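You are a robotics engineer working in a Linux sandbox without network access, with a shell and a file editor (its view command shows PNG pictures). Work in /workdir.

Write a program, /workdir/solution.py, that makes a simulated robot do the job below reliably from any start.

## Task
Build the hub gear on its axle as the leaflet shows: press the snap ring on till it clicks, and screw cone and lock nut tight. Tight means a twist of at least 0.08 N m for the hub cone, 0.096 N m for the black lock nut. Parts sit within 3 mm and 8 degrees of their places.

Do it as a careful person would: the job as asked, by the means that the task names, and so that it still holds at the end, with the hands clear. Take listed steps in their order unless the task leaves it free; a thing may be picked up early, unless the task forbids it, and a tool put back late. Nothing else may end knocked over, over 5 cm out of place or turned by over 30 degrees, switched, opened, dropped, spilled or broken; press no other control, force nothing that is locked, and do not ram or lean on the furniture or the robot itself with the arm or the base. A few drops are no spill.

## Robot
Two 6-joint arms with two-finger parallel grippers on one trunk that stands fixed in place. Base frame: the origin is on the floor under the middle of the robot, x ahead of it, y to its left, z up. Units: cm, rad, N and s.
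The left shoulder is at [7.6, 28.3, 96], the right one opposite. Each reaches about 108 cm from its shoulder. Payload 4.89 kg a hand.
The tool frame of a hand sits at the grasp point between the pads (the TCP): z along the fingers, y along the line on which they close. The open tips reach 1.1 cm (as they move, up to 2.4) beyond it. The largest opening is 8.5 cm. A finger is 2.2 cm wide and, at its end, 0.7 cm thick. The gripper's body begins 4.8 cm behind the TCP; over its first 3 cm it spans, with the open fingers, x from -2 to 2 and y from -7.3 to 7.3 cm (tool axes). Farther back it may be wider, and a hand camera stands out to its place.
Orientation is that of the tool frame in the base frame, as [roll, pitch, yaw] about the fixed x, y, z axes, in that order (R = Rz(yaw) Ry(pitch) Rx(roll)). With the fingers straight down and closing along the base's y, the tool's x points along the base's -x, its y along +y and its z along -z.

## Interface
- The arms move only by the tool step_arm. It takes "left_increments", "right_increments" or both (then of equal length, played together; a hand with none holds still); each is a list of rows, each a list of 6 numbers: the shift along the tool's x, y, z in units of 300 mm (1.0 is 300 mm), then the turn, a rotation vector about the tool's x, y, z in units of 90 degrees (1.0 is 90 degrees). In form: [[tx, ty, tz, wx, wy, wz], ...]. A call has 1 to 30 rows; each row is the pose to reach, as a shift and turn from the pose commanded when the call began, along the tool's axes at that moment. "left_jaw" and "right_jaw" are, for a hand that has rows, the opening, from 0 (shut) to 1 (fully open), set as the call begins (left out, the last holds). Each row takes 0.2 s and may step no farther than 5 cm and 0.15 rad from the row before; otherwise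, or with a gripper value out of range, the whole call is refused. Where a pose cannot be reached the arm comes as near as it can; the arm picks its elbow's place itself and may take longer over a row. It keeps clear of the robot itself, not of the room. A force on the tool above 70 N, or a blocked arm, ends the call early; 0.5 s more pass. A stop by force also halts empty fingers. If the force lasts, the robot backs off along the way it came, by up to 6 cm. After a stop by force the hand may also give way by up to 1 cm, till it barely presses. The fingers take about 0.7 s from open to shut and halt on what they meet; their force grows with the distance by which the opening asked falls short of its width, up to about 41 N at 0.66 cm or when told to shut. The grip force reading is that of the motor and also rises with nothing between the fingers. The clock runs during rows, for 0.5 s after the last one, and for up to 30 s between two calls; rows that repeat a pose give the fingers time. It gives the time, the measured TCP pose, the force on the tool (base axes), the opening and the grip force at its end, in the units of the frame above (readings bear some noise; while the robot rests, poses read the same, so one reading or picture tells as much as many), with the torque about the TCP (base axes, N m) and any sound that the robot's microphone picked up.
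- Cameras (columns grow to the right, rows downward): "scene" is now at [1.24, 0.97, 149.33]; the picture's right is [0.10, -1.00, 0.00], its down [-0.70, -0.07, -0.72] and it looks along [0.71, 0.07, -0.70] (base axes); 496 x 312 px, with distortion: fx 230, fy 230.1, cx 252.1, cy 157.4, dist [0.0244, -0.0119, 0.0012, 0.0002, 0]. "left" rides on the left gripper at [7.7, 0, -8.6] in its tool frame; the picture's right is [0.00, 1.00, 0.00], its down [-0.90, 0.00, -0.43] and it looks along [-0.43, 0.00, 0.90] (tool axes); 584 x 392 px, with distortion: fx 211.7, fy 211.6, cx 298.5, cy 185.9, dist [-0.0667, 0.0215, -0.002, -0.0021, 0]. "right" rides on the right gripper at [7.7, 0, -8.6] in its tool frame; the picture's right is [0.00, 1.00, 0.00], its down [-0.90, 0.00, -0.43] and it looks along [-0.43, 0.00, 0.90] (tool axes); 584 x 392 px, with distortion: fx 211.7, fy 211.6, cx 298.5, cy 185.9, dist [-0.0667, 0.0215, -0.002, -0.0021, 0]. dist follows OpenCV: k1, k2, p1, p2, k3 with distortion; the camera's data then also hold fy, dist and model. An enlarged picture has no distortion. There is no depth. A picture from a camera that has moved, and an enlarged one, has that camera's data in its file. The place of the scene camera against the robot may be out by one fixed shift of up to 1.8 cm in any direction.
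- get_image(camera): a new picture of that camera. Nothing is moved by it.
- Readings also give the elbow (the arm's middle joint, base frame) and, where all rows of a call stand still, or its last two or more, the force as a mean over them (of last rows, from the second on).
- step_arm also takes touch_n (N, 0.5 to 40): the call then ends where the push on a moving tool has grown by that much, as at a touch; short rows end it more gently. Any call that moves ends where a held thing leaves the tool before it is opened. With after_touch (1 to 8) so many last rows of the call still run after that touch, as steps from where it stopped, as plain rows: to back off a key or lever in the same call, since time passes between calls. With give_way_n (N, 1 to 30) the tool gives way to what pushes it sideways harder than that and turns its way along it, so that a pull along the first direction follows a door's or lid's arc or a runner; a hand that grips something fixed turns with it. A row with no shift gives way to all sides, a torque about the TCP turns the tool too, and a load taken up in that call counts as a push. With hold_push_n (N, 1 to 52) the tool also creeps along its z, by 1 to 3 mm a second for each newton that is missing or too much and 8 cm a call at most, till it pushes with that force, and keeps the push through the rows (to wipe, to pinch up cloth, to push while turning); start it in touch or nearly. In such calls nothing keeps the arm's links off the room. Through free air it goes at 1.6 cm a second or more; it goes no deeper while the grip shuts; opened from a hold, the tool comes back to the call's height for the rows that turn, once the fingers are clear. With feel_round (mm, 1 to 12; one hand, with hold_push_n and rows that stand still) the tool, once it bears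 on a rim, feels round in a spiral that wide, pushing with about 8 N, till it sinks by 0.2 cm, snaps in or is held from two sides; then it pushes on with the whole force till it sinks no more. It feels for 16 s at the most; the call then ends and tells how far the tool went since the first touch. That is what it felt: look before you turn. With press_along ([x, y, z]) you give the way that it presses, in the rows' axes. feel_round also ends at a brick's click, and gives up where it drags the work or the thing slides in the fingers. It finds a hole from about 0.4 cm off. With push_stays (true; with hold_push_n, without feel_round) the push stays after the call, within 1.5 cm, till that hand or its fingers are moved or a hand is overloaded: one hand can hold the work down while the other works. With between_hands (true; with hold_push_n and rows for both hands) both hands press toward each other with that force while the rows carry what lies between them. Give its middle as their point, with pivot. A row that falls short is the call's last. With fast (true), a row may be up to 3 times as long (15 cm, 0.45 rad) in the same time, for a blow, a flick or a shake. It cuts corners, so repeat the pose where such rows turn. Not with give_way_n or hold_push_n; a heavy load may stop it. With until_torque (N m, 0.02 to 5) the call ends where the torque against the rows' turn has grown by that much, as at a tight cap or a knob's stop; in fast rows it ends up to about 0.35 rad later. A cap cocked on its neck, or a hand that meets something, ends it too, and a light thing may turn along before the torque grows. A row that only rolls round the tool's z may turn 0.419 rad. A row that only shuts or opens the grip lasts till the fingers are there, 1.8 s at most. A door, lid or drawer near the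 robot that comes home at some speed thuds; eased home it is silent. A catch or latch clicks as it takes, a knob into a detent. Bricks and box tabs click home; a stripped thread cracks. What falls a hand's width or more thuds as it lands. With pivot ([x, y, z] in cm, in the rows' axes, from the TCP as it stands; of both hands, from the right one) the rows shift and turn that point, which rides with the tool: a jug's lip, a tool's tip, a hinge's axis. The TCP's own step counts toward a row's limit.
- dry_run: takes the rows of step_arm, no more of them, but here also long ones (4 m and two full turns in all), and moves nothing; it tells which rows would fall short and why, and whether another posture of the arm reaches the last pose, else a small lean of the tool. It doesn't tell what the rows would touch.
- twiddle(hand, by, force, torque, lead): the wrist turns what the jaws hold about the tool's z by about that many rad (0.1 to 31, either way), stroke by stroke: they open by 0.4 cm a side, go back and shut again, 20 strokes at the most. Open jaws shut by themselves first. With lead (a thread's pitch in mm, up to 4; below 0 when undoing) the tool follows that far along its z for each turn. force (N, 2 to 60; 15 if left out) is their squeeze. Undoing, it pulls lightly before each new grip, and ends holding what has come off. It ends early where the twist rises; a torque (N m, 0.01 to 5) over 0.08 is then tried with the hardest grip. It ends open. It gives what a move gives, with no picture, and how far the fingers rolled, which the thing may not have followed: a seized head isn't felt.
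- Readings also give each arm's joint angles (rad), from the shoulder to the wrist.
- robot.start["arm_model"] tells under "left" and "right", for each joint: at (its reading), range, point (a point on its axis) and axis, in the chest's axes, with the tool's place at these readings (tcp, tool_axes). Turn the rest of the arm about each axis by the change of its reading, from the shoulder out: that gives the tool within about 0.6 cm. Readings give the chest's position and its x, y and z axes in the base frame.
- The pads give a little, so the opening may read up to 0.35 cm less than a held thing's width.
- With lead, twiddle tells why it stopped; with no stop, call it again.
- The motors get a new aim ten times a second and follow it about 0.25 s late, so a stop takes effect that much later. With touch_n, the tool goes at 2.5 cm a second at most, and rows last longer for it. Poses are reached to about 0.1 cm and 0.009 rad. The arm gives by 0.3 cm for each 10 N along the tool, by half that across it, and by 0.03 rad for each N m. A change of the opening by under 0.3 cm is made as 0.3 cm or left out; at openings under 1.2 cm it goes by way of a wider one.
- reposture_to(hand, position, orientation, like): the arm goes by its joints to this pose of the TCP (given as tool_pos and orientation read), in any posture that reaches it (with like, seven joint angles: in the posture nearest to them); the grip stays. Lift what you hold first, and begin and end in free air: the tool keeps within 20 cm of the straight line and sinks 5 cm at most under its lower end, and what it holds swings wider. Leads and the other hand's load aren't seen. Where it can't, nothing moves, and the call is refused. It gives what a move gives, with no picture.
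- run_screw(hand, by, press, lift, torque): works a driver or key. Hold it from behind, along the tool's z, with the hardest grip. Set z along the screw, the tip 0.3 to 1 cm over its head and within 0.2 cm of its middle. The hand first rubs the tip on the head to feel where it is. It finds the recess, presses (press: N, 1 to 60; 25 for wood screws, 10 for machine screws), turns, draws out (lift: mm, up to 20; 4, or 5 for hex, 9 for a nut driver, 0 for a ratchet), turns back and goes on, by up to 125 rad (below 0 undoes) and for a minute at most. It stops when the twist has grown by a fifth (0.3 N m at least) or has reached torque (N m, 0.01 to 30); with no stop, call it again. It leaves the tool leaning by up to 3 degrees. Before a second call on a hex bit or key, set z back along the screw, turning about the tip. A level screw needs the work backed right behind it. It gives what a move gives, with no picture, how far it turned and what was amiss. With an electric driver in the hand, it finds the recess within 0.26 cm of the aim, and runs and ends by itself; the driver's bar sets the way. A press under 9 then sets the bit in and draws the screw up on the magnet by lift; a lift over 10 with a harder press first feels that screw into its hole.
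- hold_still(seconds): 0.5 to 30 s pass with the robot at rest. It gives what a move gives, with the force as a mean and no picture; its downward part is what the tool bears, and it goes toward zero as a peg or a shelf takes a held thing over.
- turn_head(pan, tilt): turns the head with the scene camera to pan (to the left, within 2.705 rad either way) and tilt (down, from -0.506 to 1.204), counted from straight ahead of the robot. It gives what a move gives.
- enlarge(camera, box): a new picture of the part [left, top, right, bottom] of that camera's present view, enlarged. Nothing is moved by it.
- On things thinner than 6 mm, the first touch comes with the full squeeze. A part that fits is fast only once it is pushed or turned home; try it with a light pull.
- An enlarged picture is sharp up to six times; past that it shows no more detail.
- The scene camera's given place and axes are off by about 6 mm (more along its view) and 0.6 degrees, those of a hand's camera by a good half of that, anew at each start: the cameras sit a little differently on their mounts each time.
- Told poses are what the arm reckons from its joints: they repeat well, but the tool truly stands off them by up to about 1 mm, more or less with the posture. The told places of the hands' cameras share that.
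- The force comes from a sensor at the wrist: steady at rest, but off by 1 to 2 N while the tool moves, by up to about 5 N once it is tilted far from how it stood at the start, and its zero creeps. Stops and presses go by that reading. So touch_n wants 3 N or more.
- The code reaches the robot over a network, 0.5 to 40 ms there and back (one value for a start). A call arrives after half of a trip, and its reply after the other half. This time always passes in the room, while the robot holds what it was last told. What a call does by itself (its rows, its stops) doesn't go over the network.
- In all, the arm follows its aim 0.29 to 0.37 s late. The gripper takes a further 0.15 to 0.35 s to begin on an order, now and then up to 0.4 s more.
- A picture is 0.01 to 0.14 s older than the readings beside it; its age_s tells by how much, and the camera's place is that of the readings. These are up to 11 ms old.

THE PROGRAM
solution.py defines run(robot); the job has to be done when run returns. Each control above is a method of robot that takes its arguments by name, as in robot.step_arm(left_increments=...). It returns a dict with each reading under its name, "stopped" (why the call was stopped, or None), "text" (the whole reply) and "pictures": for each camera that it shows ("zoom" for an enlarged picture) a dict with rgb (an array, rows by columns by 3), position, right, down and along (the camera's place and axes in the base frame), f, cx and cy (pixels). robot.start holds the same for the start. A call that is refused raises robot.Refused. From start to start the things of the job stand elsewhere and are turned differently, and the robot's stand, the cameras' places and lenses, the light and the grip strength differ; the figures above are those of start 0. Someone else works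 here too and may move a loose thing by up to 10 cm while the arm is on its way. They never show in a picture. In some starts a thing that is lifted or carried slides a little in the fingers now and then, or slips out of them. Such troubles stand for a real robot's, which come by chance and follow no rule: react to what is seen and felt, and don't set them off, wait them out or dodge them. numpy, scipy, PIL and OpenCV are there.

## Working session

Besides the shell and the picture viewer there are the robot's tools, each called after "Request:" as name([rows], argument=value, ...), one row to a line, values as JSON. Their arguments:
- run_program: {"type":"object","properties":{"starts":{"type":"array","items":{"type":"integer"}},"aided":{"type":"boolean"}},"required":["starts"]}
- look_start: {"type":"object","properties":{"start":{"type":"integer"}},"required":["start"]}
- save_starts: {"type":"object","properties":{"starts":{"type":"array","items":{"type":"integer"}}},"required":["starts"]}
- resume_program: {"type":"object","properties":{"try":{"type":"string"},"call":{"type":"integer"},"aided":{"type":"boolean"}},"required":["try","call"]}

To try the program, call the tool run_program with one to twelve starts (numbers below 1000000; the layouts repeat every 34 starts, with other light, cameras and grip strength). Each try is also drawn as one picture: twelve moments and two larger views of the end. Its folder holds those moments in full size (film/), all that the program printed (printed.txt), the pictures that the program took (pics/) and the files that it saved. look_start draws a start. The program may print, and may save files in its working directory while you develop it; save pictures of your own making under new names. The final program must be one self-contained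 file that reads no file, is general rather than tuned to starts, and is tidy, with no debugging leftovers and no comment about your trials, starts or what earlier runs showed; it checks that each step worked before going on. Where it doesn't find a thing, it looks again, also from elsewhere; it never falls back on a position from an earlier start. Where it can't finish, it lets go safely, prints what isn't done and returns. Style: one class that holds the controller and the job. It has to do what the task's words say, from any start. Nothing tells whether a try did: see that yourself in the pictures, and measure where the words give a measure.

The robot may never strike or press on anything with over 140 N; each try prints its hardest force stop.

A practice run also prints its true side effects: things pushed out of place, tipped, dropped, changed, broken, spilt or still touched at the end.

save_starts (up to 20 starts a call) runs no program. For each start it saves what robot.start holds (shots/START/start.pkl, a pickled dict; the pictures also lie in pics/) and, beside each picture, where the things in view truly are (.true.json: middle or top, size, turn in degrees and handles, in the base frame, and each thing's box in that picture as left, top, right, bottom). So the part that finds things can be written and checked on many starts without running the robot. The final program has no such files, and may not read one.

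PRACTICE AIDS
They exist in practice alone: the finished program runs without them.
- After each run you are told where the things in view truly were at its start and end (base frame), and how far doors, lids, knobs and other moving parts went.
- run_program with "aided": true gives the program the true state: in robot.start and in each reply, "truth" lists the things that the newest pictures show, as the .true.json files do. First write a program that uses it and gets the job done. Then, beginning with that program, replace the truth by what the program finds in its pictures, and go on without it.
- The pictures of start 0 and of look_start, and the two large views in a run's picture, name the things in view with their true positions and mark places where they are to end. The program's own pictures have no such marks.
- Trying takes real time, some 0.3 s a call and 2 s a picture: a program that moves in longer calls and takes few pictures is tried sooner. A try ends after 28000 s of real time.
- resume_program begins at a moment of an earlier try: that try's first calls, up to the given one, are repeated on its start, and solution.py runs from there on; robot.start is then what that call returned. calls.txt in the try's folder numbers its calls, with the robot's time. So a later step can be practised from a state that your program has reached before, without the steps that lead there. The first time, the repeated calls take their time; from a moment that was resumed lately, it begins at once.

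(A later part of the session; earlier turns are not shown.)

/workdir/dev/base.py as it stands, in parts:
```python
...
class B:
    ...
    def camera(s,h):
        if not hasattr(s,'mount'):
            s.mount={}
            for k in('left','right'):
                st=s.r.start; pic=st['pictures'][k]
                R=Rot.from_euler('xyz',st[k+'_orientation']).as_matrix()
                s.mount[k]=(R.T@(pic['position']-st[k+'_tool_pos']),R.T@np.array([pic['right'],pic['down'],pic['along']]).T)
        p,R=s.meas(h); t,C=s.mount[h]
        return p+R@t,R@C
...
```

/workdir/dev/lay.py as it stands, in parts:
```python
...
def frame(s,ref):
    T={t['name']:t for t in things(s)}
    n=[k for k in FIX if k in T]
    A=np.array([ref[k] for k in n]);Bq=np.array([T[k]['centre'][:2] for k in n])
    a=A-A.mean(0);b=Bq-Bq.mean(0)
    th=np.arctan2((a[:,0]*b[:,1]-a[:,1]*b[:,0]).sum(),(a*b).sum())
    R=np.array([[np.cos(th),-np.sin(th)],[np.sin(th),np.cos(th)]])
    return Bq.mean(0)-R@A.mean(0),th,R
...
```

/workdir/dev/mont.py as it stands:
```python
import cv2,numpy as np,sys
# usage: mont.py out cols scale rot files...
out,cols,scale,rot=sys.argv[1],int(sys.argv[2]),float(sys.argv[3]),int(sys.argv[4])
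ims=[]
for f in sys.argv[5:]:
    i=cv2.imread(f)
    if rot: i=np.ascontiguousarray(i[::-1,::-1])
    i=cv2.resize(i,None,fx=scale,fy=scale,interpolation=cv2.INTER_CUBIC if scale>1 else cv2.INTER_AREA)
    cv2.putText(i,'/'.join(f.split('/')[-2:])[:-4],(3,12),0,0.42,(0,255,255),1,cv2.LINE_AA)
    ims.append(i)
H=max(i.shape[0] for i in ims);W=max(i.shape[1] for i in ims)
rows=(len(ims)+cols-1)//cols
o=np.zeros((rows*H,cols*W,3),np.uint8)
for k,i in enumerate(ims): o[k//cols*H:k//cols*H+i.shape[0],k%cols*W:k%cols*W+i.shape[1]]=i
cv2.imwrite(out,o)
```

View /workdir/pics/m.png

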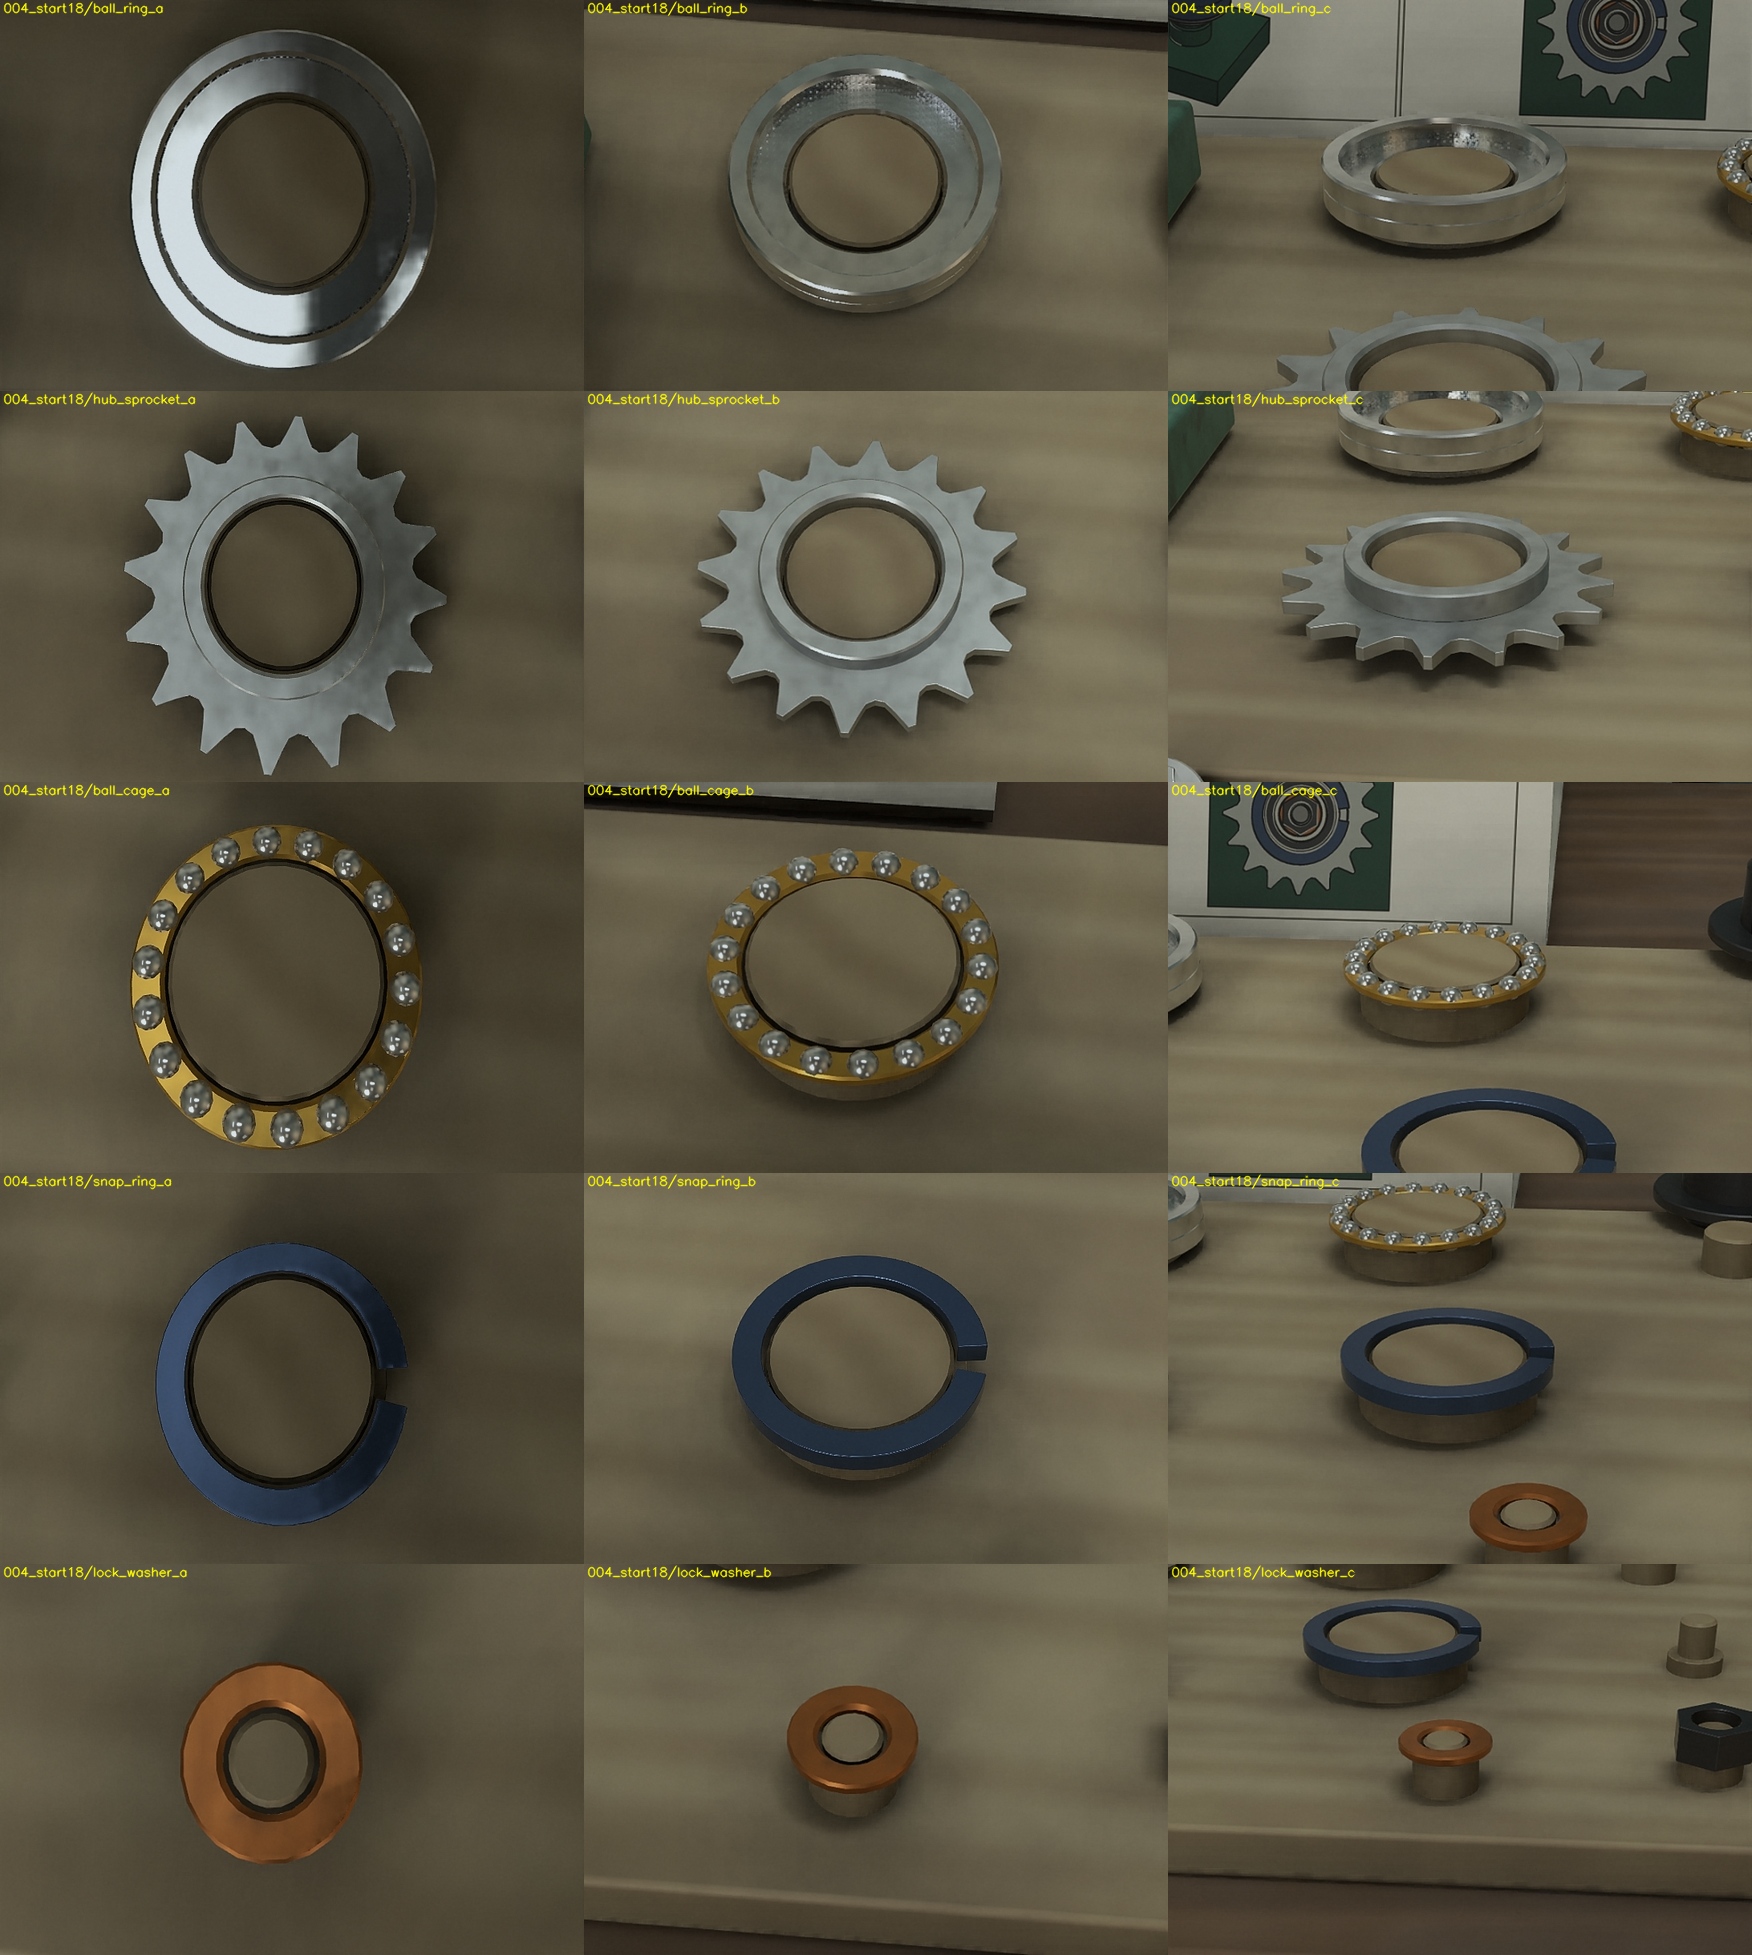

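View /workdir/pics/m2.png

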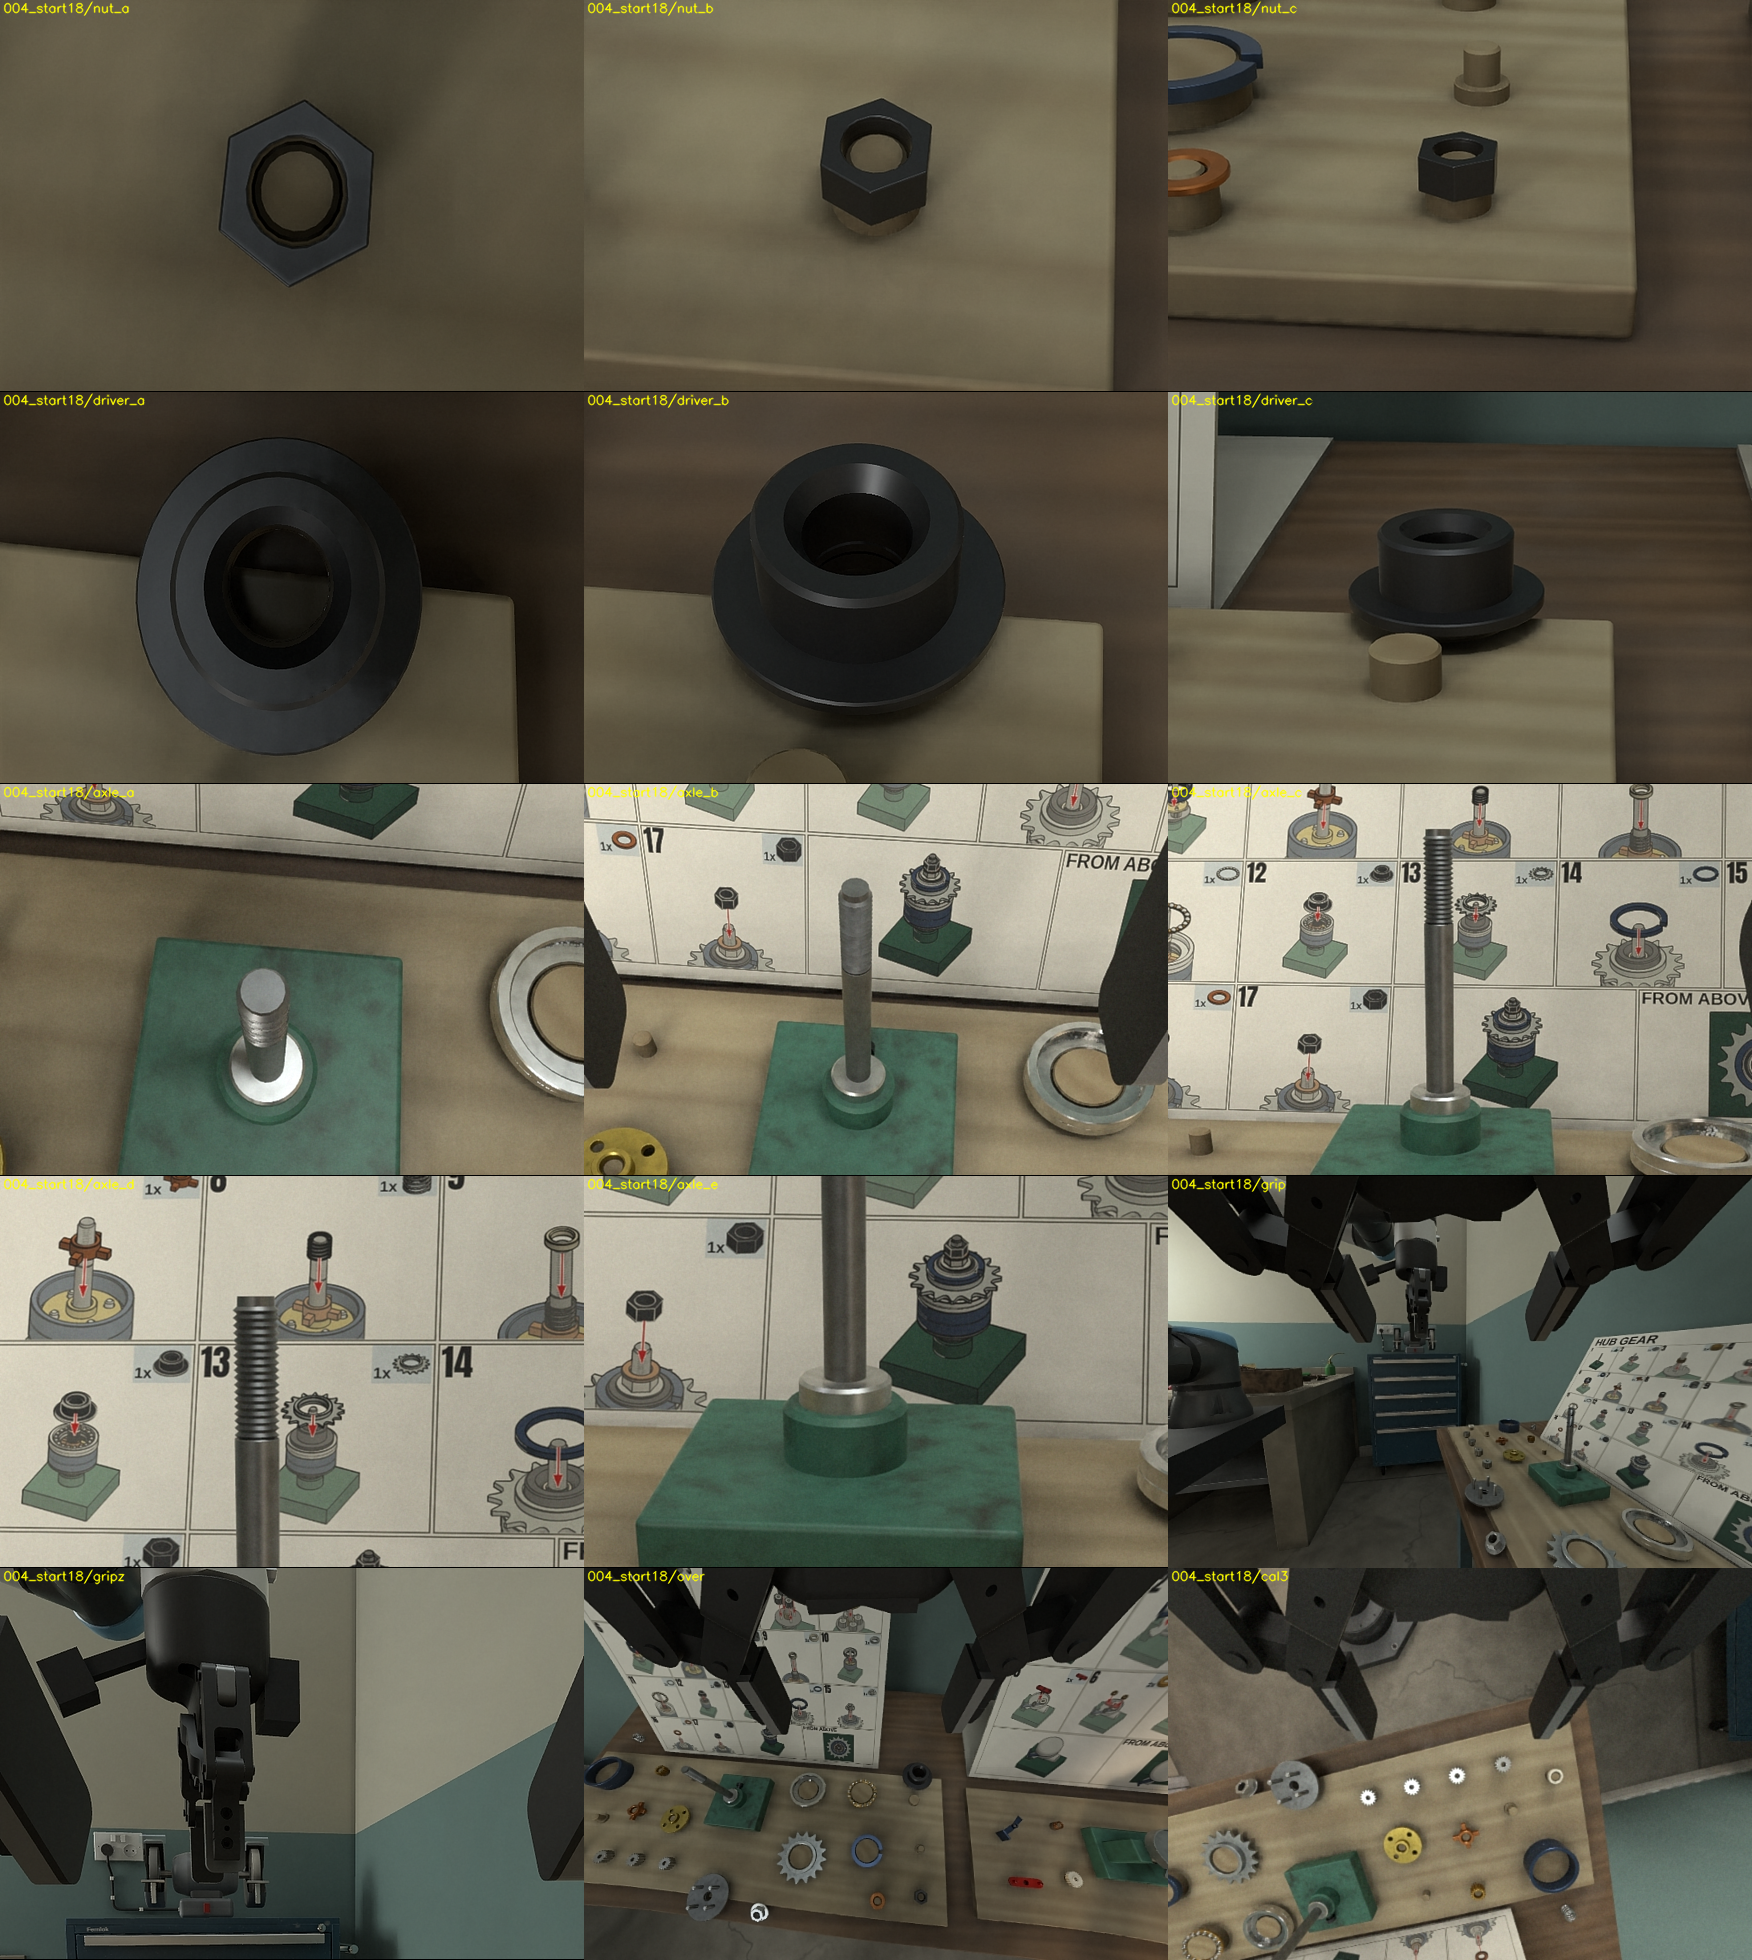

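```bash
cd /workdir; mkdir -p src data; cp -r runs/004_start18 data/geo18; rm -rf data/geo18/pics data/geo18/film
cat > src/a_geom.py <<'E'
"""Builds the hub gear on its axle, part by part, in the order of the leaflet.

Lengths are in cm, angles in rad. A pose is a 4 x 4 matrix. The frame of a part has its origin
in the middle of its underside and z along its bore.
"""
from types import SimpleNamespace as Record

import cv2
import numpy as np
from scipy.optimize import least_squares
from scipy.spatial import cKDTree
from scipy.spatial.transform import Rotation

UP = np.array([0.0, 0.0, 1.0])
HANDS = ("left", "right")


# ---------------------------------------------------------------- poses

def unit(v):
    v = np.asarray(v, float)
    return v / np.maximum(np.linalg.norm(v, axis=-1, keepdims=True), 1e-9)


def wrap(angle, period=2 * np.pi):
    return (angle + period / 2) % period - period / 2


def pose(shift=(0, 0, 0), turn=(0, 0, 0)):
    T = np.eye(4)
    T[:3, :3] = cv2.Rodrigues(np.asarray(turn, float))[0]
    T[:3, 3] = shift
    return T


def inverse(T):
    out = np.eye(4)
    out[:3, :3] = T[:3, :3].T
    out[:3, 3] = -T[:3, 3] @ T[:3, :3]
    return out


def apply(T, points):
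    return np.asarray(points, float) @ T[:3, :3].T + T[:3, 3]


def shifted(T, by):
    return pose(by) @ T


def placed(T, position):
    return shifted(T, np.asarray(position, float) - T[:3, 3])


def turn_of(T):
    return Rotation.from_matrix(T[:3, :3]).as_rotvec()


def yaw_of(T):
    return np.arctan2(T[1, 0] - T[0, 1], T[0, 0] + T[1, 1])


def lean_of(T):
    return np.arccos(np.clip(T[2, 2], -1, 1))


def around(radius, angles):
    return np.column_stack([radius * np.cos(angles), radius * np.sin(angles)])

E
cat > src/b_shapes.py <<'E'

# ---------------------------------------------------------------- shapes of the parts

def path(corners, closed=True, spacing=0.1):
    """Points and tangents along straight edges, kept off the corners."""
    corners = np.asarray(corners, float)
    ends = np.roll(corners, -1, 0) if closed else corners[1:]
    rows = []
    for a, b in zip(corners, ends):
        count = max(1, int(np.linalg.norm(b - a) / spacing))
        rows += [[*(a + (b - a) * (i + 0.7) / (count + 0.4)), *unit(b - a)] for i in range(count)]
    return np.array(rows)


def circle(radius, z, centre=(0, 0), gap=0.0):
    """Points and tangents along a level circle."""
    count = int(np.clip(20 + 24 * radius, 20, 72))
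    a = gap + (np.arange(count) + 0.5) * 2 * (np.pi - gap) / count
    return np.column_stack([around(radius, a) + centre, np.full(count, z),
                            -np.sin(a), np.cos(a), np.zeros(count)])


def level(outline, z):
    return np.column_stack([outline, np.full(len(outline), z)])


def teeth(count, root, tip, foot, crest, phase=0.0):
    """Outline of a toothed wheel; foot and crest are a tooth's half widths as parts of the pitch."""
    steps = np.arange(count)[:, None] + [-foot, -crest, crest, foot]
    return around(np.tile([root, tip, tip, root], count), phase + steps.ravel() * 2 * np.pi / count)


def hexagon(flats, z0, z1):
    outline = around(flats / np.sqrt(3), np.arange(6) * np.pi / 3)
    posts = [path([[*p, z0], [*p, z1]], False) for p in outline]
    return np.vstack([path(level(outline, z0)), path(level(outline, z1)), *posts])


def tube(inner, outer, z0, z1, centre=(0, 0), smooth=True):
    """A solid that hides what is behind it; a smooth one also shows its two side lines."""
    return [inner, outer, z0, z1, *centre, smooth]


def shape(tubes, edges, fold=0):
    """fold is the number of like turns about the bore, 0 for a part that is round."""
    tubes = np.array(tubes, float)
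    return Record(tubes=tubes, edges=np.vstack(edges), fold=fold,
                  radius=tubes[:, 1].max(), height=tubes[:, 3].max())


def hidden(tubes, points, eye):
    """Which points the tubes hide from the eye, all in the tubes' frame."""
    skin = 0.025
    ray = (eye - points)[:, None]
    rise = np.where(np.abs(ray[..., 2]) < 1e-6, 1e-6, ray[..., 2])
    low = (tubes[:, 2] + skin - points[:, 2:]) / rise
    high = (tubes[:, 3] - skin - points[:, 2:]) / rise
    t0, t1 = np.maximum(np.minimum(low, high), 0), np.minimum(np.maximum(low, high), 1)
    start = points[:, None, :2] - tubes[:, 4:6]
    a, b, c = (ray[..., :2] ** 2).sum(-1) + 1e-9, (start * ray[..., :2]).sum(-1), (start ** 2).sum(-1)
    nearest, first, last = (a * t * t + 2 * b * t + c for t in (np.clip(-b / a, t0, t1), t0, t1))
    return ((t0 < t1) & (nearest < (tubes[:, 1] - skin) ** 2)
            & (np.maximum(first, last) > (tubes[:, 0] + skin) ** 2)).any(1)


def seen_edges(form, eye):
    """The points and tangents of a shape that show as edges from the eye (in the shape's frame)."""
    rows = [form.edges]
    for _, radius, z0, z1, x, y, smooth in form.tubes:
        distance = np.hypot(eye[0] - x, eye[1] - y)
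        count = min(25, int((z1 - z0) * distance / np.linalg.norm(eye - [x, y, z1]) / (0.06 + 0.05 * radius)))
        if smooth and count and distance > 1.3 * radius:
            heights = z0 + (np.arange(count) + 0.5) * (z1 - z0) / count
            sides = np.arctan2(eye[1] - y, eye[0] - x) + np.arccos(radius / distance) * np.array([-1, 1])
            rows += [[[x + dx, y + dy, z, 0, 0, 1] for z in heights] for dx, dy in around(radius, sides)]
    rows = np.vstack(rows)
    end_on = np.abs((unit(eye - rows[:, :3]) * rows[:, 3:]).sum(1)) > 0.96
    return rows[~end_on & ~hidden(form.tubes, rows[:, :3], eye)]

E
cat > src/d_vision.py <<'E'

# ---------------------------------------------------------------- pictures

def find_edges(rgb, blur=1.0):
    """Sub-pixel edge points of a picture and the angles of their normals."""
    image = cv2.GaussianBlur(np.sqrt(rgb.astype(np.float32) + 10), (0, 0), blur)
    gx, gy = (cv2.Scharr(image, cv2.CV_32F, *order) / 32 for order in ((1, 0), (0, 1)))
    xx, yy, xy = (gx * gx).sum(2), (gy * gy).sum(2), (gx * gy).sum(2)
    angle = 0.5 * np.arctan2(2 * xy, xx - yy)
    strength = np.sqrt(np.hypot(xx - yy, 2 * xy))
    v, u = np.indices(strength.shape, dtype=np.float32)
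    du, dv = np.cos(angle), np.sin(angle)
    far_back, back, on, far_on = (
        cv2.remap(strength, u + k * du, v + k * dv, cv2.INTER_LINEAR, borderMode=cv2.BORDER_REPLICATE)
        for k in (-3, -1, 1, 3))
    grain = max(np.median(np.sqrt(np.maximum(xx + yy - strength ** 2, 0))), 0.012)
    ridge = ((strength > back) & (strength >= on) & (strength > 3.0 * grain)
             & (strength > 1.25 * np.minimum(far_back, far_on)))
    _, labels, stats, _ = cv2.connectedComponentsWithStats(ridge.astype(np.uint8))
    ridge &= (stats[labels, cv2.CC_STAT_AREA] >= 8) | (strength > 7 * grain)
    step = 0.5 * (back - on)[ridge] / (back + on - 2 * strength)[ridge]
    return np.column_stack([u[ridge] + step * du[ridge], v[ridge] + step * dv[ridge]]), angle[ridge]


def make_view(picture, fix):
    """A picture without distortion, with its edges and its camera's told and corrected pose."""
    rgb = np.ascontiguousarray(picture["rgb"], np.uint8)
    f, cx, cy = picture["f"], picture["cx"], picture["cy"]
    if picture.get("dist") is not None:
        lens = np.array([[f, 0, cx], [0, picture.get("fy", f), cy], [0, 0, 1]])
        ideal = np.array([[f, 0, cx], [0, f, cy], [0, 0, 1]])
        maps = cv2.initUndistortRectifyMap(lens, np.array(picture["dist"], float), None, ideal,
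                                           rgb.shape[1::-1], cv2.CV_32FC1)
        rgb = cv2.remap(rgb, *maps, cv2.INTER_CUBIC, borderMode=cv2.BORDER_REPLICATE)
    told = told_camera(picture)
    points, angles = find_edges(rgb)
    return Record(rgb=rgb, f=f, centre=np.array([cx, cy]), size=np.array(rgb.shape[1::-1]), told=told,
                  camera=told @ fix, points=points, angles=angles, blind=np.zeros(rgb.shape[:2], np.uint8),
                  screens=[], trees={}, maps={})


def told_camera(picture):
    axes = np.column_stack([picture["right"], picture["down"], picture["along"]])
    return pose(picture["position"], Rotation.from_matrix(axes).as_rotvec())


def pixels(view, points):
    """Where points given in the camera's frame lie in the picture."""
    return view.f * points[..., :2] / np.maximum(points[..., 2:], 0.3) + view.centre


def project(view, points):
    return pixels(view, apply(inverse(view.camera), points))


def on_plane(view, uv, z):
    """The points at height z that lie at these pixels."""
    flat = (np.asarray(uv, float) - view.centre) / view.f
    rays = flat @ view.camera[:3, :2].T + view.camera[:3, 2]
    return view.camera[:3, 3] + rays * (z - view.camera[2, 3]) / np.minimum(rays[..., 2:], -1e-3)


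def in_sight(view, uv):
    inside = ((uv > 3) & (uv < view.size - 4)).all(-1)
    u, v = np.clip(np.rint(uv), 0, view.size - 1).astype(int).T
    return inside & (view.blind[v, u] == 0)


def outline(view, form, relative):
    """The edges of a shape at a pose in the camera's frame: points, pixels and their normals' angles."""
    rows = seen_edges(form, inverse(relative)[:3, 3])
    points = apply(relative, rows[:, :3])
    uv = pixels(view, points)
    keep = in_sight(view, uv)
    for other, T in view.screens:
        into = inverse(T) @ view.camera
        keep &= ~hidden(other.tubes, apply(into, points), into[:3, 3])
    rows, uv = rows[keep], uv[keep]
    along = pixels(view, apply(relative, rows[:, :3] + 0.01 * rows[:, 3:])) - uv
    return rows[:, :3], uv, np.arctan2(along[:, 0], -along[:, 1])


def nearest_edges(view, uv, angles, reach):
    """For each pixel the nearest edge point that runs the same way, and whether one lies within reach."""
    def keyed(where, angle):
        return np.column_stack([where, around(1.3 * reach, 2 * angle)])

    if not len(uv) or not len(view.points):
        return uv, np.zeros(len(uv), bool)
    if reach not in view.trees:
        view.trees[reach] = cKDTree(keyed(view.points, view.angles))
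    distance, index = view.trees[reach].query(keyed(uv, angles), distance_upper_bound=reach)
    found = np.isfinite(distance)
    return view.points[np.where(found, index, 0)], found


def edge_maps(view, cell):
    """Per direction, a coarse picture of how near an edge of that direction is."""
    if cell not in view.maps:
        width, height = view.size // cell + 2
        u, v = np.clip(np.rint(view.points / cell), 0, None).astype(int).T
        maps = []
        for k in range(12):
            mine = np.abs(wrap(view.angles - k * np.pi / 12, np.pi)) < 0.3
            free = np.ones((height, width), np.uint8)
            free[v[mine], u[mine]] = 0
            near = np.exp(-0.4 * np.minimum(cv2.distanceTransform(free, cv2.DIST_L2, 3), 9) ** 2)
            maps.append(near - 0.7 * cv2.blur(near, (13, 13)))
        view.maps[cell] = np.array(maps)
    return view.maps[cell]


def slide(view, form, T, span, cell=2, count=1):
    """Slides a shape's outline up to span pixels over a picture; gives the best (score, pose) pairs."""
    _, uv, angles = outline(view, form, inverse(view.camera) @ T)
    if len(uv) < 10:
        return []
    chosen = np.linspace(0, len(uv) - 1, min(len(uv), 120)).astype(int)
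    maps, n = edge_maps(view, cell), int(span / cell) + 1
    total = np.zeros((2 * n + 1, 2 * n + 1), np.float32)
    directions = np.rint(angles[chosen] * 12 / np.pi).astype(int) % 12
    for (u, v), k in zip(np.rint(uv[chosen] / cell).astype(int).tolist(), directions.tolist()):
        patch = maps[k, max(v - n, 0):v + n + 1, max(u - n, 0):u + n + 1]
        top, left = max(n - v, 0), max(n - u, 0)
        total[top:top + patch.shape[0], left:left + patch.shape[1]] += patch
    middle = apply(T, [0, 0, form.height / 2])
    found = []
    for _ in range(count):
        v, u = np.unravel_index(total.argmax(), total.shape)
        there = on_plane(view, project(view, middle) + cell * np.array([u - n, v - n]), middle[2])
        found.append((total[v, u] / len(chosen), shifted(T, there - middle)))
        total[max(v - 2, 0):v + 3, max(u - 2, 0):u + 3] = -np.inf
    return found


def fit(sightings, slack, reaches=(5, 5, 3, 3, 2, 2, 1.5, 1.5)):
    """Finds the numbers x that lay outlines on edges.

    sightings(x) lists (view, shape, pose in the camera's frame); slack is how far each x may well be from 0.
    """
    slack = np.asarray(slack, float)
    x, free = np.zeros(len(slack)), np.flatnonzero(slack)
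    for reach in reaches:
        nudged = [sightings(x + 1e-4 * np.eye(len(x))[i]) for i in free]
        normal, pull = np.diag(slack[free] ** -2.0), -x[free] / slack[free] ** 2
        for k, (view, form, relative) in enumerate(sightings(x)):
            points, uv, angles = outline(view, form, relative)
            edge, found = nearest_edges(view, uv, angles, reach)
            points, uv, across = points[found], uv[found], around(1, angles[found])
            miss = ((edge[found] - uv) * across).sum(1)
            slope = np.column_stack([((pixels(view, apply(other[k][2], points)) - uv) * across).sum(1) / 1e-4
                                     for other in nudged])
            weight = 0.3 / (1 + (miss / (0.35 * reach)) ** 2) / reach
            normal += slope.T @ (slope * weight[:, None])
            pull += slope.T @ (miss * weight)
        x[free] += np.linalg.solve(normal, pull)
    return x


def match(sightings):
    """The share of the outlines that lies on edges."""
    hits = np.concatenate([nearest_edges(view, *outline(view, form, relative)[1:], 1.5)[1]
                           for view, form, relative in sightings])
    return hits.sum() / max(len(hits), 20)


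def nudge(T, x, height=0.0):
    """A pose shifted by x[:3] and turned by x[3:] about the point at this height on its own z."""
    middle = apply(T, [0, 0, height])
    return pose(middle + x[:3], x[3:6]) @ shifted(T, -middle)


def settle(views, form, T, slack, **options):
    """Refines a part's pose in some views; gives (match, pose)."""
    def sightings(x):
        return [(view, form, inverse(view.camera) @ nudge(T, x, form.height / 2)) for view in views]

    x = fit(sightings, slack, **options)
    return match(sightings(x)), nudge(T, x, form.height / 2)

E
cat > dev/off.py <<'E'
import glob,json,sys,os,time
for f in sorted(glob.glob('/workdir/src/[a-e]_*.py')): exec(compile(open(f).read(),f,'exec'))
np.set_printoptions(suppress=True,linewidth=170,precision=3)
def load(p,fix=np.eye(4)):
    d=json.load(open(p+'.json')); d['rgb']=cv2.imread(p+'.png')[:,:,::-1]
    v=make_view(d,fix); v.meta=d; v.name=p.split('/')[-1]; return v
def draw(v,items,edges=False,scale=1,crop=None):
    im=cv2.resize(np.ascontiguousarray(v.rgb[:,:,::-1]),None,fx=scale,fy=scale,interpolation=cv2.INTER_CUBIC)
    P=lambda p:tuple(np.rint((p+.5)*scale-.5).astype(int))
    if edges:
        for p in v.points: cv2.circle(im,P(p),0,(255,255,0),-1)
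    for form,T in items:
        _,uv,an=outline(v,form,inverse(v.camera)@T); _,ok=nearest_edges(v,uv,an,1.5)
        for p,o in zip(uv,ok): cv2.circle(im,P(p),1 if scale>1 else 0,(0,255,0) if o else (0,0,255),-1)
    if crop:
        form,T=items[0]; m=apply(T,[0,0,form.height/2]); c=project(v,m)
        r=1.25*np.hypot(form.radius,form.height/2)*v.f/apply(inverse(v.camera),m)[2]
        k=crop/(2*r)
        im=cv2.warpAffine(np.ascontiguousarray(v.rgb[:,:,::-1]),np.array([[k,0,crop/2-k*c[0]],[0,k,crop/2-k*c[1]]]),(crop,crop),flags=cv2.INTER_LINEAR)
        for form,T in items:
            _,uv,an=outline(v,form,inverse(v.camera)@T); _,ok=nearest_edges(v,uv,an,1.5)
            for p,o in zip(uv,ok):
                q=np.rint((p-c)*k+crop/2).astype(int); cv2.rectangle(im,tuple(q),tuple(q+(crop>250)),(0,255,0) if o else (0,0,255),-1)
    return im
def tile(ims,cols,out='/workdir/pics/m.png',labels=None):
    H=max(i.shape[0] for i in ims);W=max(i.shape[1] for i in ims); rows=(len(ims)+cols-1)//cols
    o=np.zeros((rows*H,cols*W,3),np.uint8)
    for k,i in enumerate(ims):
        o[k//cols*H:k//cols*H+i.shape[0],k%cols*W:k%cols*W+i.shape[1]]=i
        if labels: cv2.putText(o,labels[k],(k%cols*W+2,k//cols*H+12),0,0.42,(0,255,255),1,cv2.LINE_AA)
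    cv2.imwrite(out,o)
E
cat > dev/ba.py <<'E'
exec(open('/workdir/dev/off.py').read())
D='/workdir/data/geo18/'
Q=around(1.55,np.pi/4+np.arange(4)*np.pi/2)
plate=shape([tube(.45,2.2,0,.3),tube(.5,.8,.3,.9)],[circle(2.2,.3),circle(.78,.9)]+[circle(.3,.3,q) for q in Q],4)
T0=pose([74.95,8.95,76.0],[0,0,np.radians(-6)])
names=['calz%d'%i for i in range(8)]+['carrier_plate_'+k for k in 'abc']
V=[load(D+n) for n in names]
obs=[]
for v in V:
    t=time.time(); s,T=slide(v,plate,T0,60)[0]; m,T=settle([v],plate,T,[1,1,1,0,0,.1]); print(v.name,v.f,len(v.points),round(s,2),round(m,2),T[:3,3],time.time()-t); obs.append(T)
tile([draw(v,[(plate,T)],edges=True) for v,T in zip(V,obs)][5:]+[draw(load(D+n),[],edges=True) for n in ['driver_b','ball_ring_b','clutch_spring_b']],3)
E
python3 dev/ba.py
```

```text
calz0 544.7 39348 0.5 0.92 [74.425  9.202 76.49 ] 0.07766318321228027
calz1 499.3 40929 0.47 1.0 [74.739  8.583 76.473] 0.0775139331817627
calz2 451.9 41285 0.5 0.98 [75.38   8.755 76.453] 0.09456253051757812
calz3 511.7 40292 0.51 0.96 [75.023  8.872 76.749] 0.09172821044921875
calz4 501.5 40711 0.47 0.96 [74.769  8.758 76.565] 0.08955049514770508
calz5 575.1 39306 0.46 0.81 [74.283  9.172 76.253] 0.08805441856384277
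calz6 499.5 39917 0.54 0.95 [74.999  9.573 76.43 ] 0.08683109283447266
calz7 499.8 41494 0.53 0.97 [75.191  9.062 76.686] 0.09325718879699707
carrier_plate_a 1255.4 40544 0.23 0.59 [74.445  9.105 76.346] 0.09136343002319336
carrier_plate_b 1236.7 40502 0.4 0.67 [74.47   9.224 76.394] 0.09210538864135742
carrier_plate_c 1246.8 38968 0.42 0.76 [74.241  9.222 76.173] 0.0887606143951416
```

View /workdir/pics/m.png

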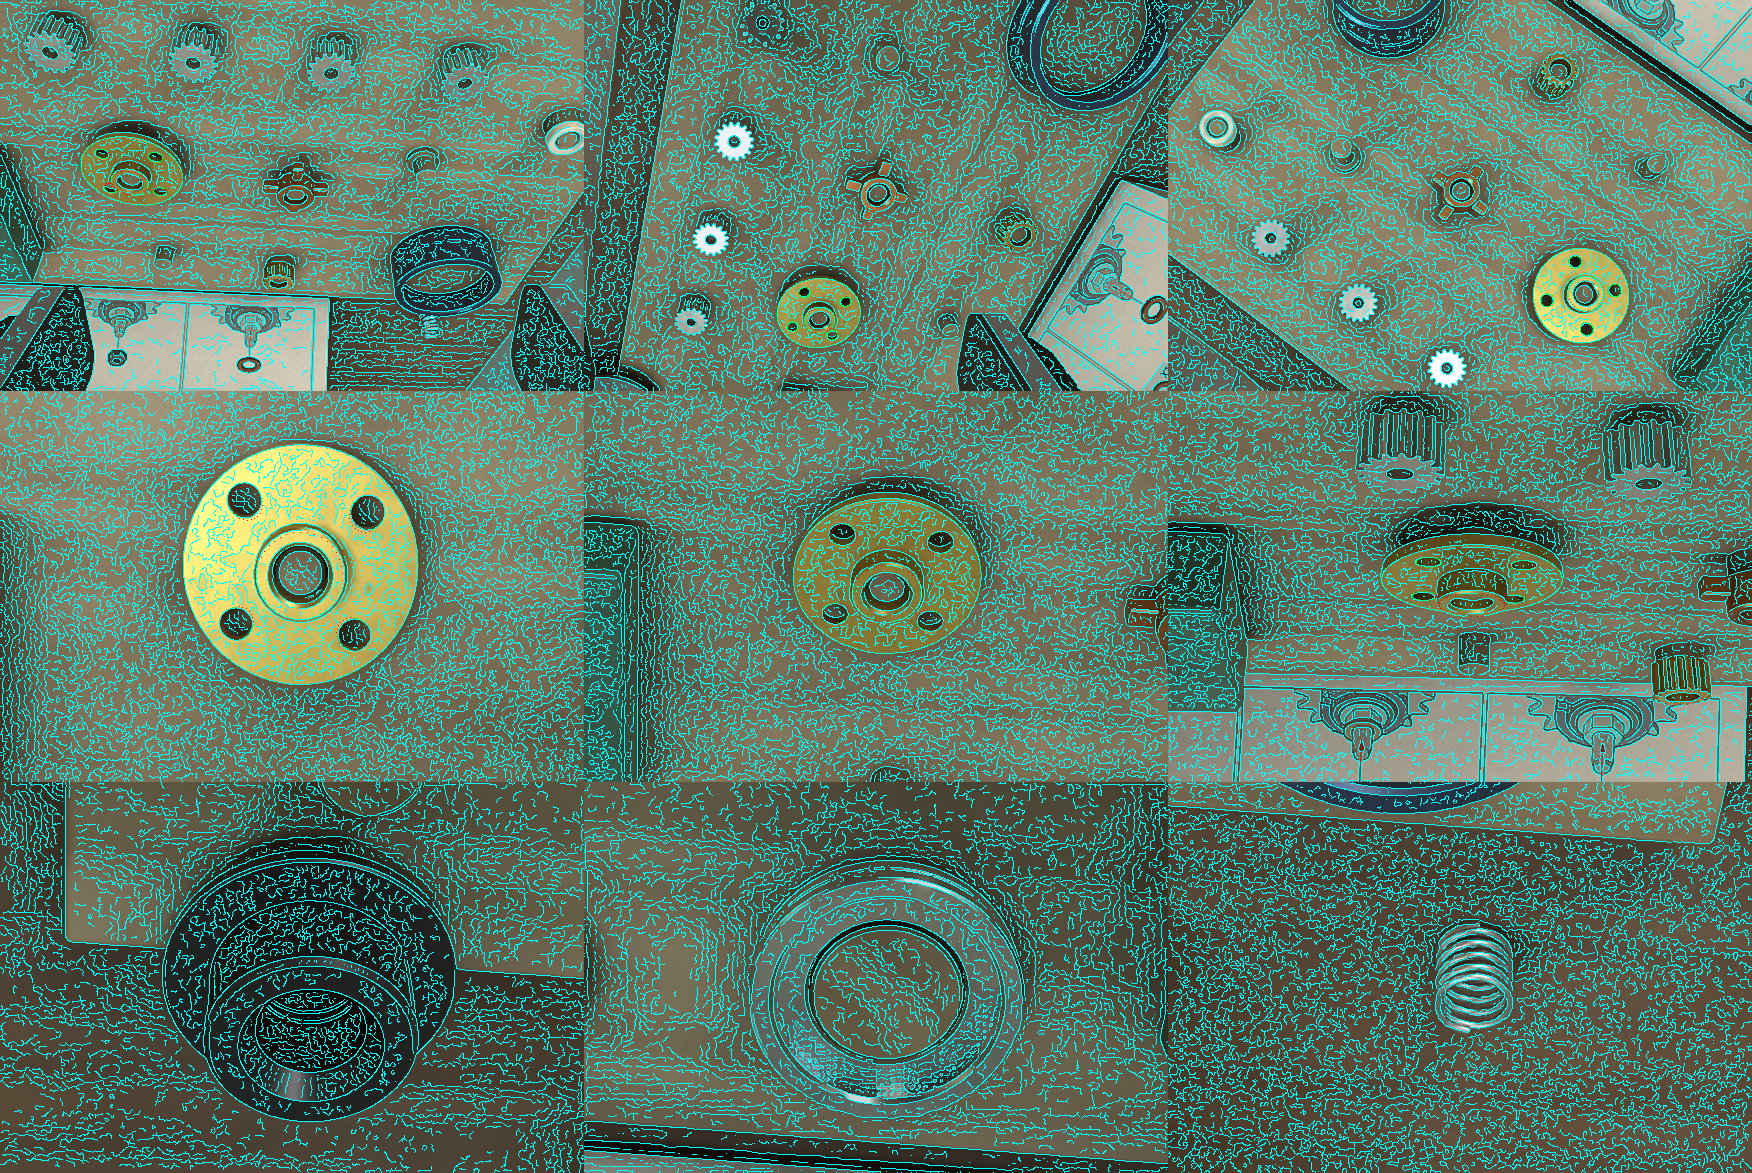

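```bash
cd /workdir; python3 - <<'E'
s=open('src/d_vision.py').read()
s=s.replace("""    grain = max(np.median(np.sqrt(np.maximum(xx + yy - strength ** 2, 0))), 0.012)
    ridge = ((strength > back) & (strength >= on) & (strength > 3.0 * grain)
             & (strength > 1.25 * np.minimum(far_back, far_on)))""","""    grain = max(1.4 * np.percentile(strength, 30), 0.02)
    ridge = (strength > back) & (strength >= on) & (strength > 2.0 * grain + np.minimum(far_back, far_on))""")
open('src/d_vision.py','w').write(s)
E
cat > dev/ba.py <<'E'
exec(open('/workdir/dev/off.py').read())
import pickle
D='/workdir/data/geo18/'
# feature based estimate of the mount
sift=cv2.SIFT_create(contrastThreshold=0.02)
Q=lambda r:around(r,np.pi/4+np.arange(4)*np.pi/2)
def P(R=2.2,q=1.55,h=.3,rh=.78,zh=.9): return shape([tube(.45,R,0,.3),tube(.5,.8,.3,zh)],[circle(R,.3),circle(rh,zh)]+[circle(h,.3,c) for c in Q(q)],4)
plate=P(q=1.53,h=.29)
T0=pose([74.95,8.95,76.0],[0,0,np.radians(-6)])
names=['calz%d'%i for i in range(8)]+['carrier_plate_'+k for k in 'abc']
V=[load(D+n) for n in names]
planet=shape([tube(.23,.75,0,1,smooth=False)],[circle(.23,1),circle(.7,1)])
collar=shape([tube(.45,.78,0,.4)],[circle(.77,.36),circle(.45,.35)])
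parts={'plate':(plate,T0,.3),'collar':(collar,pose([73.0,27.55,76.0]),.35)}
obs=[]
for v in V:
    for k,(form,T,zz) in parts.items():
        r=slide(v,form,T,50)
        if not r: continue
        m,T=settle([v],form,r[0][1],[1,1,1,0,0,.1]); 
        if m>.55: obs.append((v,k,project(v,apply(T,[0,0,zz]))))
        print(v.name,k,len(v.points),round(r[0][0],2),round(m,2),T[:3,3])
for n in 'abc':
    v=load(D+'spring_collar_'+n); r=slide(v,collar,parts['collar'][1],60); m,T=settle([v],collar,r[0][1],[1,1,1,0,0,0]); obs.append((v,'collar',project(v,apply(T,[0,0,.35])))); print(m)
def res(x):
    fix=pose(x[:3],x[3:6]); X={'plate':x[6:9],'collar':x[9:12]}; o=[]
    for v,k,uv in obs:
        q=apply(inverse(v.told@fix),X[k]); o+=list((pixels(v,q)-uv)*q[2]/v.f)
    return np.array(o)
r=least_squares(res,[0]*6+[75,9,76.3,73,27.6,76.3]); print(r.x, np.degrees(r.x[3:6])); print(r.fun.reshape(-1,2).T)
print(np.sqrt(np.diag(np.linalg.inv(r.jac.T@r.jac)))*r.fun.std())
pickle.dump(r.x[:6],open('/workdir/data/fixL18.pkl','wb'))
E
python3 dev/ba.py
```

```text
calz0 plate 8113 0.58 0.83 [74.431  9.202 76.476]
calz0 collar 8113 0.62 0.76 [72.522 27.888 76.341]
calz1 plate 8029 0.54 0.85 [74.746  8.579 76.445]
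calz1 collar 8029 0.66 0.67 [72.781 27.27  76.322]
calz2 plate 6156 0.56 0.86 [75.376  8.749 76.422]
calz2 collar 6156 0.69 0.82 [73.314 27.512 76.261]
calz3 plate 6781 0.59 0.9 [75.029  8.869 76.733]
calz3 collar 6781 0.64 0.71 [73.035 27.378 76.448]
calz4 plate 7517 0.52 0.9 [74.774  8.753 76.541]
calz5 plate 9804 0.54 0.72 [74.303  9.165 76.23 ]
calz5 collar 9804 0.56 0.78 [72.652 27.894 75.924]
calz6 plate 8376 0.59 0.9 [74.996  9.578 76.431]
calz7 plate 6992 0.61 0.89 [75.198  9.058 76.657]
calz7 collar 6992 0.67 0.76 [73.298 27.821 76.398]
carrier_plate_a plate 3281 0.27 0.52 [74.441  9.106 76.342]
carrier_plate_b plate 3575 0.47 0.59 [74.476  9.224 76.384]
carrier_plate_c plate 11071 0.51 0.71 [74.241  9.217 76.171]
0.6764705882352942
0.5694444444444444
0.78
[-0.128  0.218  0.561 -0.002 -0.001  0.006 74.913  9.016 76.318 73.022 27.611 76.412] [-0.105 -0.076  0.358]
[[-0.002 -0.075  0.01   0.032  0.005  0.048 -0.018 -0.149  0.005  0.021  0.046  0.008  0.018  0.041 -0.011  0.016  0.022 -0.034  0.016]
 [ 0.019 -0.008  0.01  -0.005  0.013 -0.007  0.005 -0.042 -0.028  0.028 -0.017  0.021 -0.005  0.054 -0.03  -0.029 -0.011  0.038 -0.004]]
[0.072 0.075 0.059 0.003 0.003 0.002 0.021 0.021 0.041 0.024 0.023 0.041]
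```

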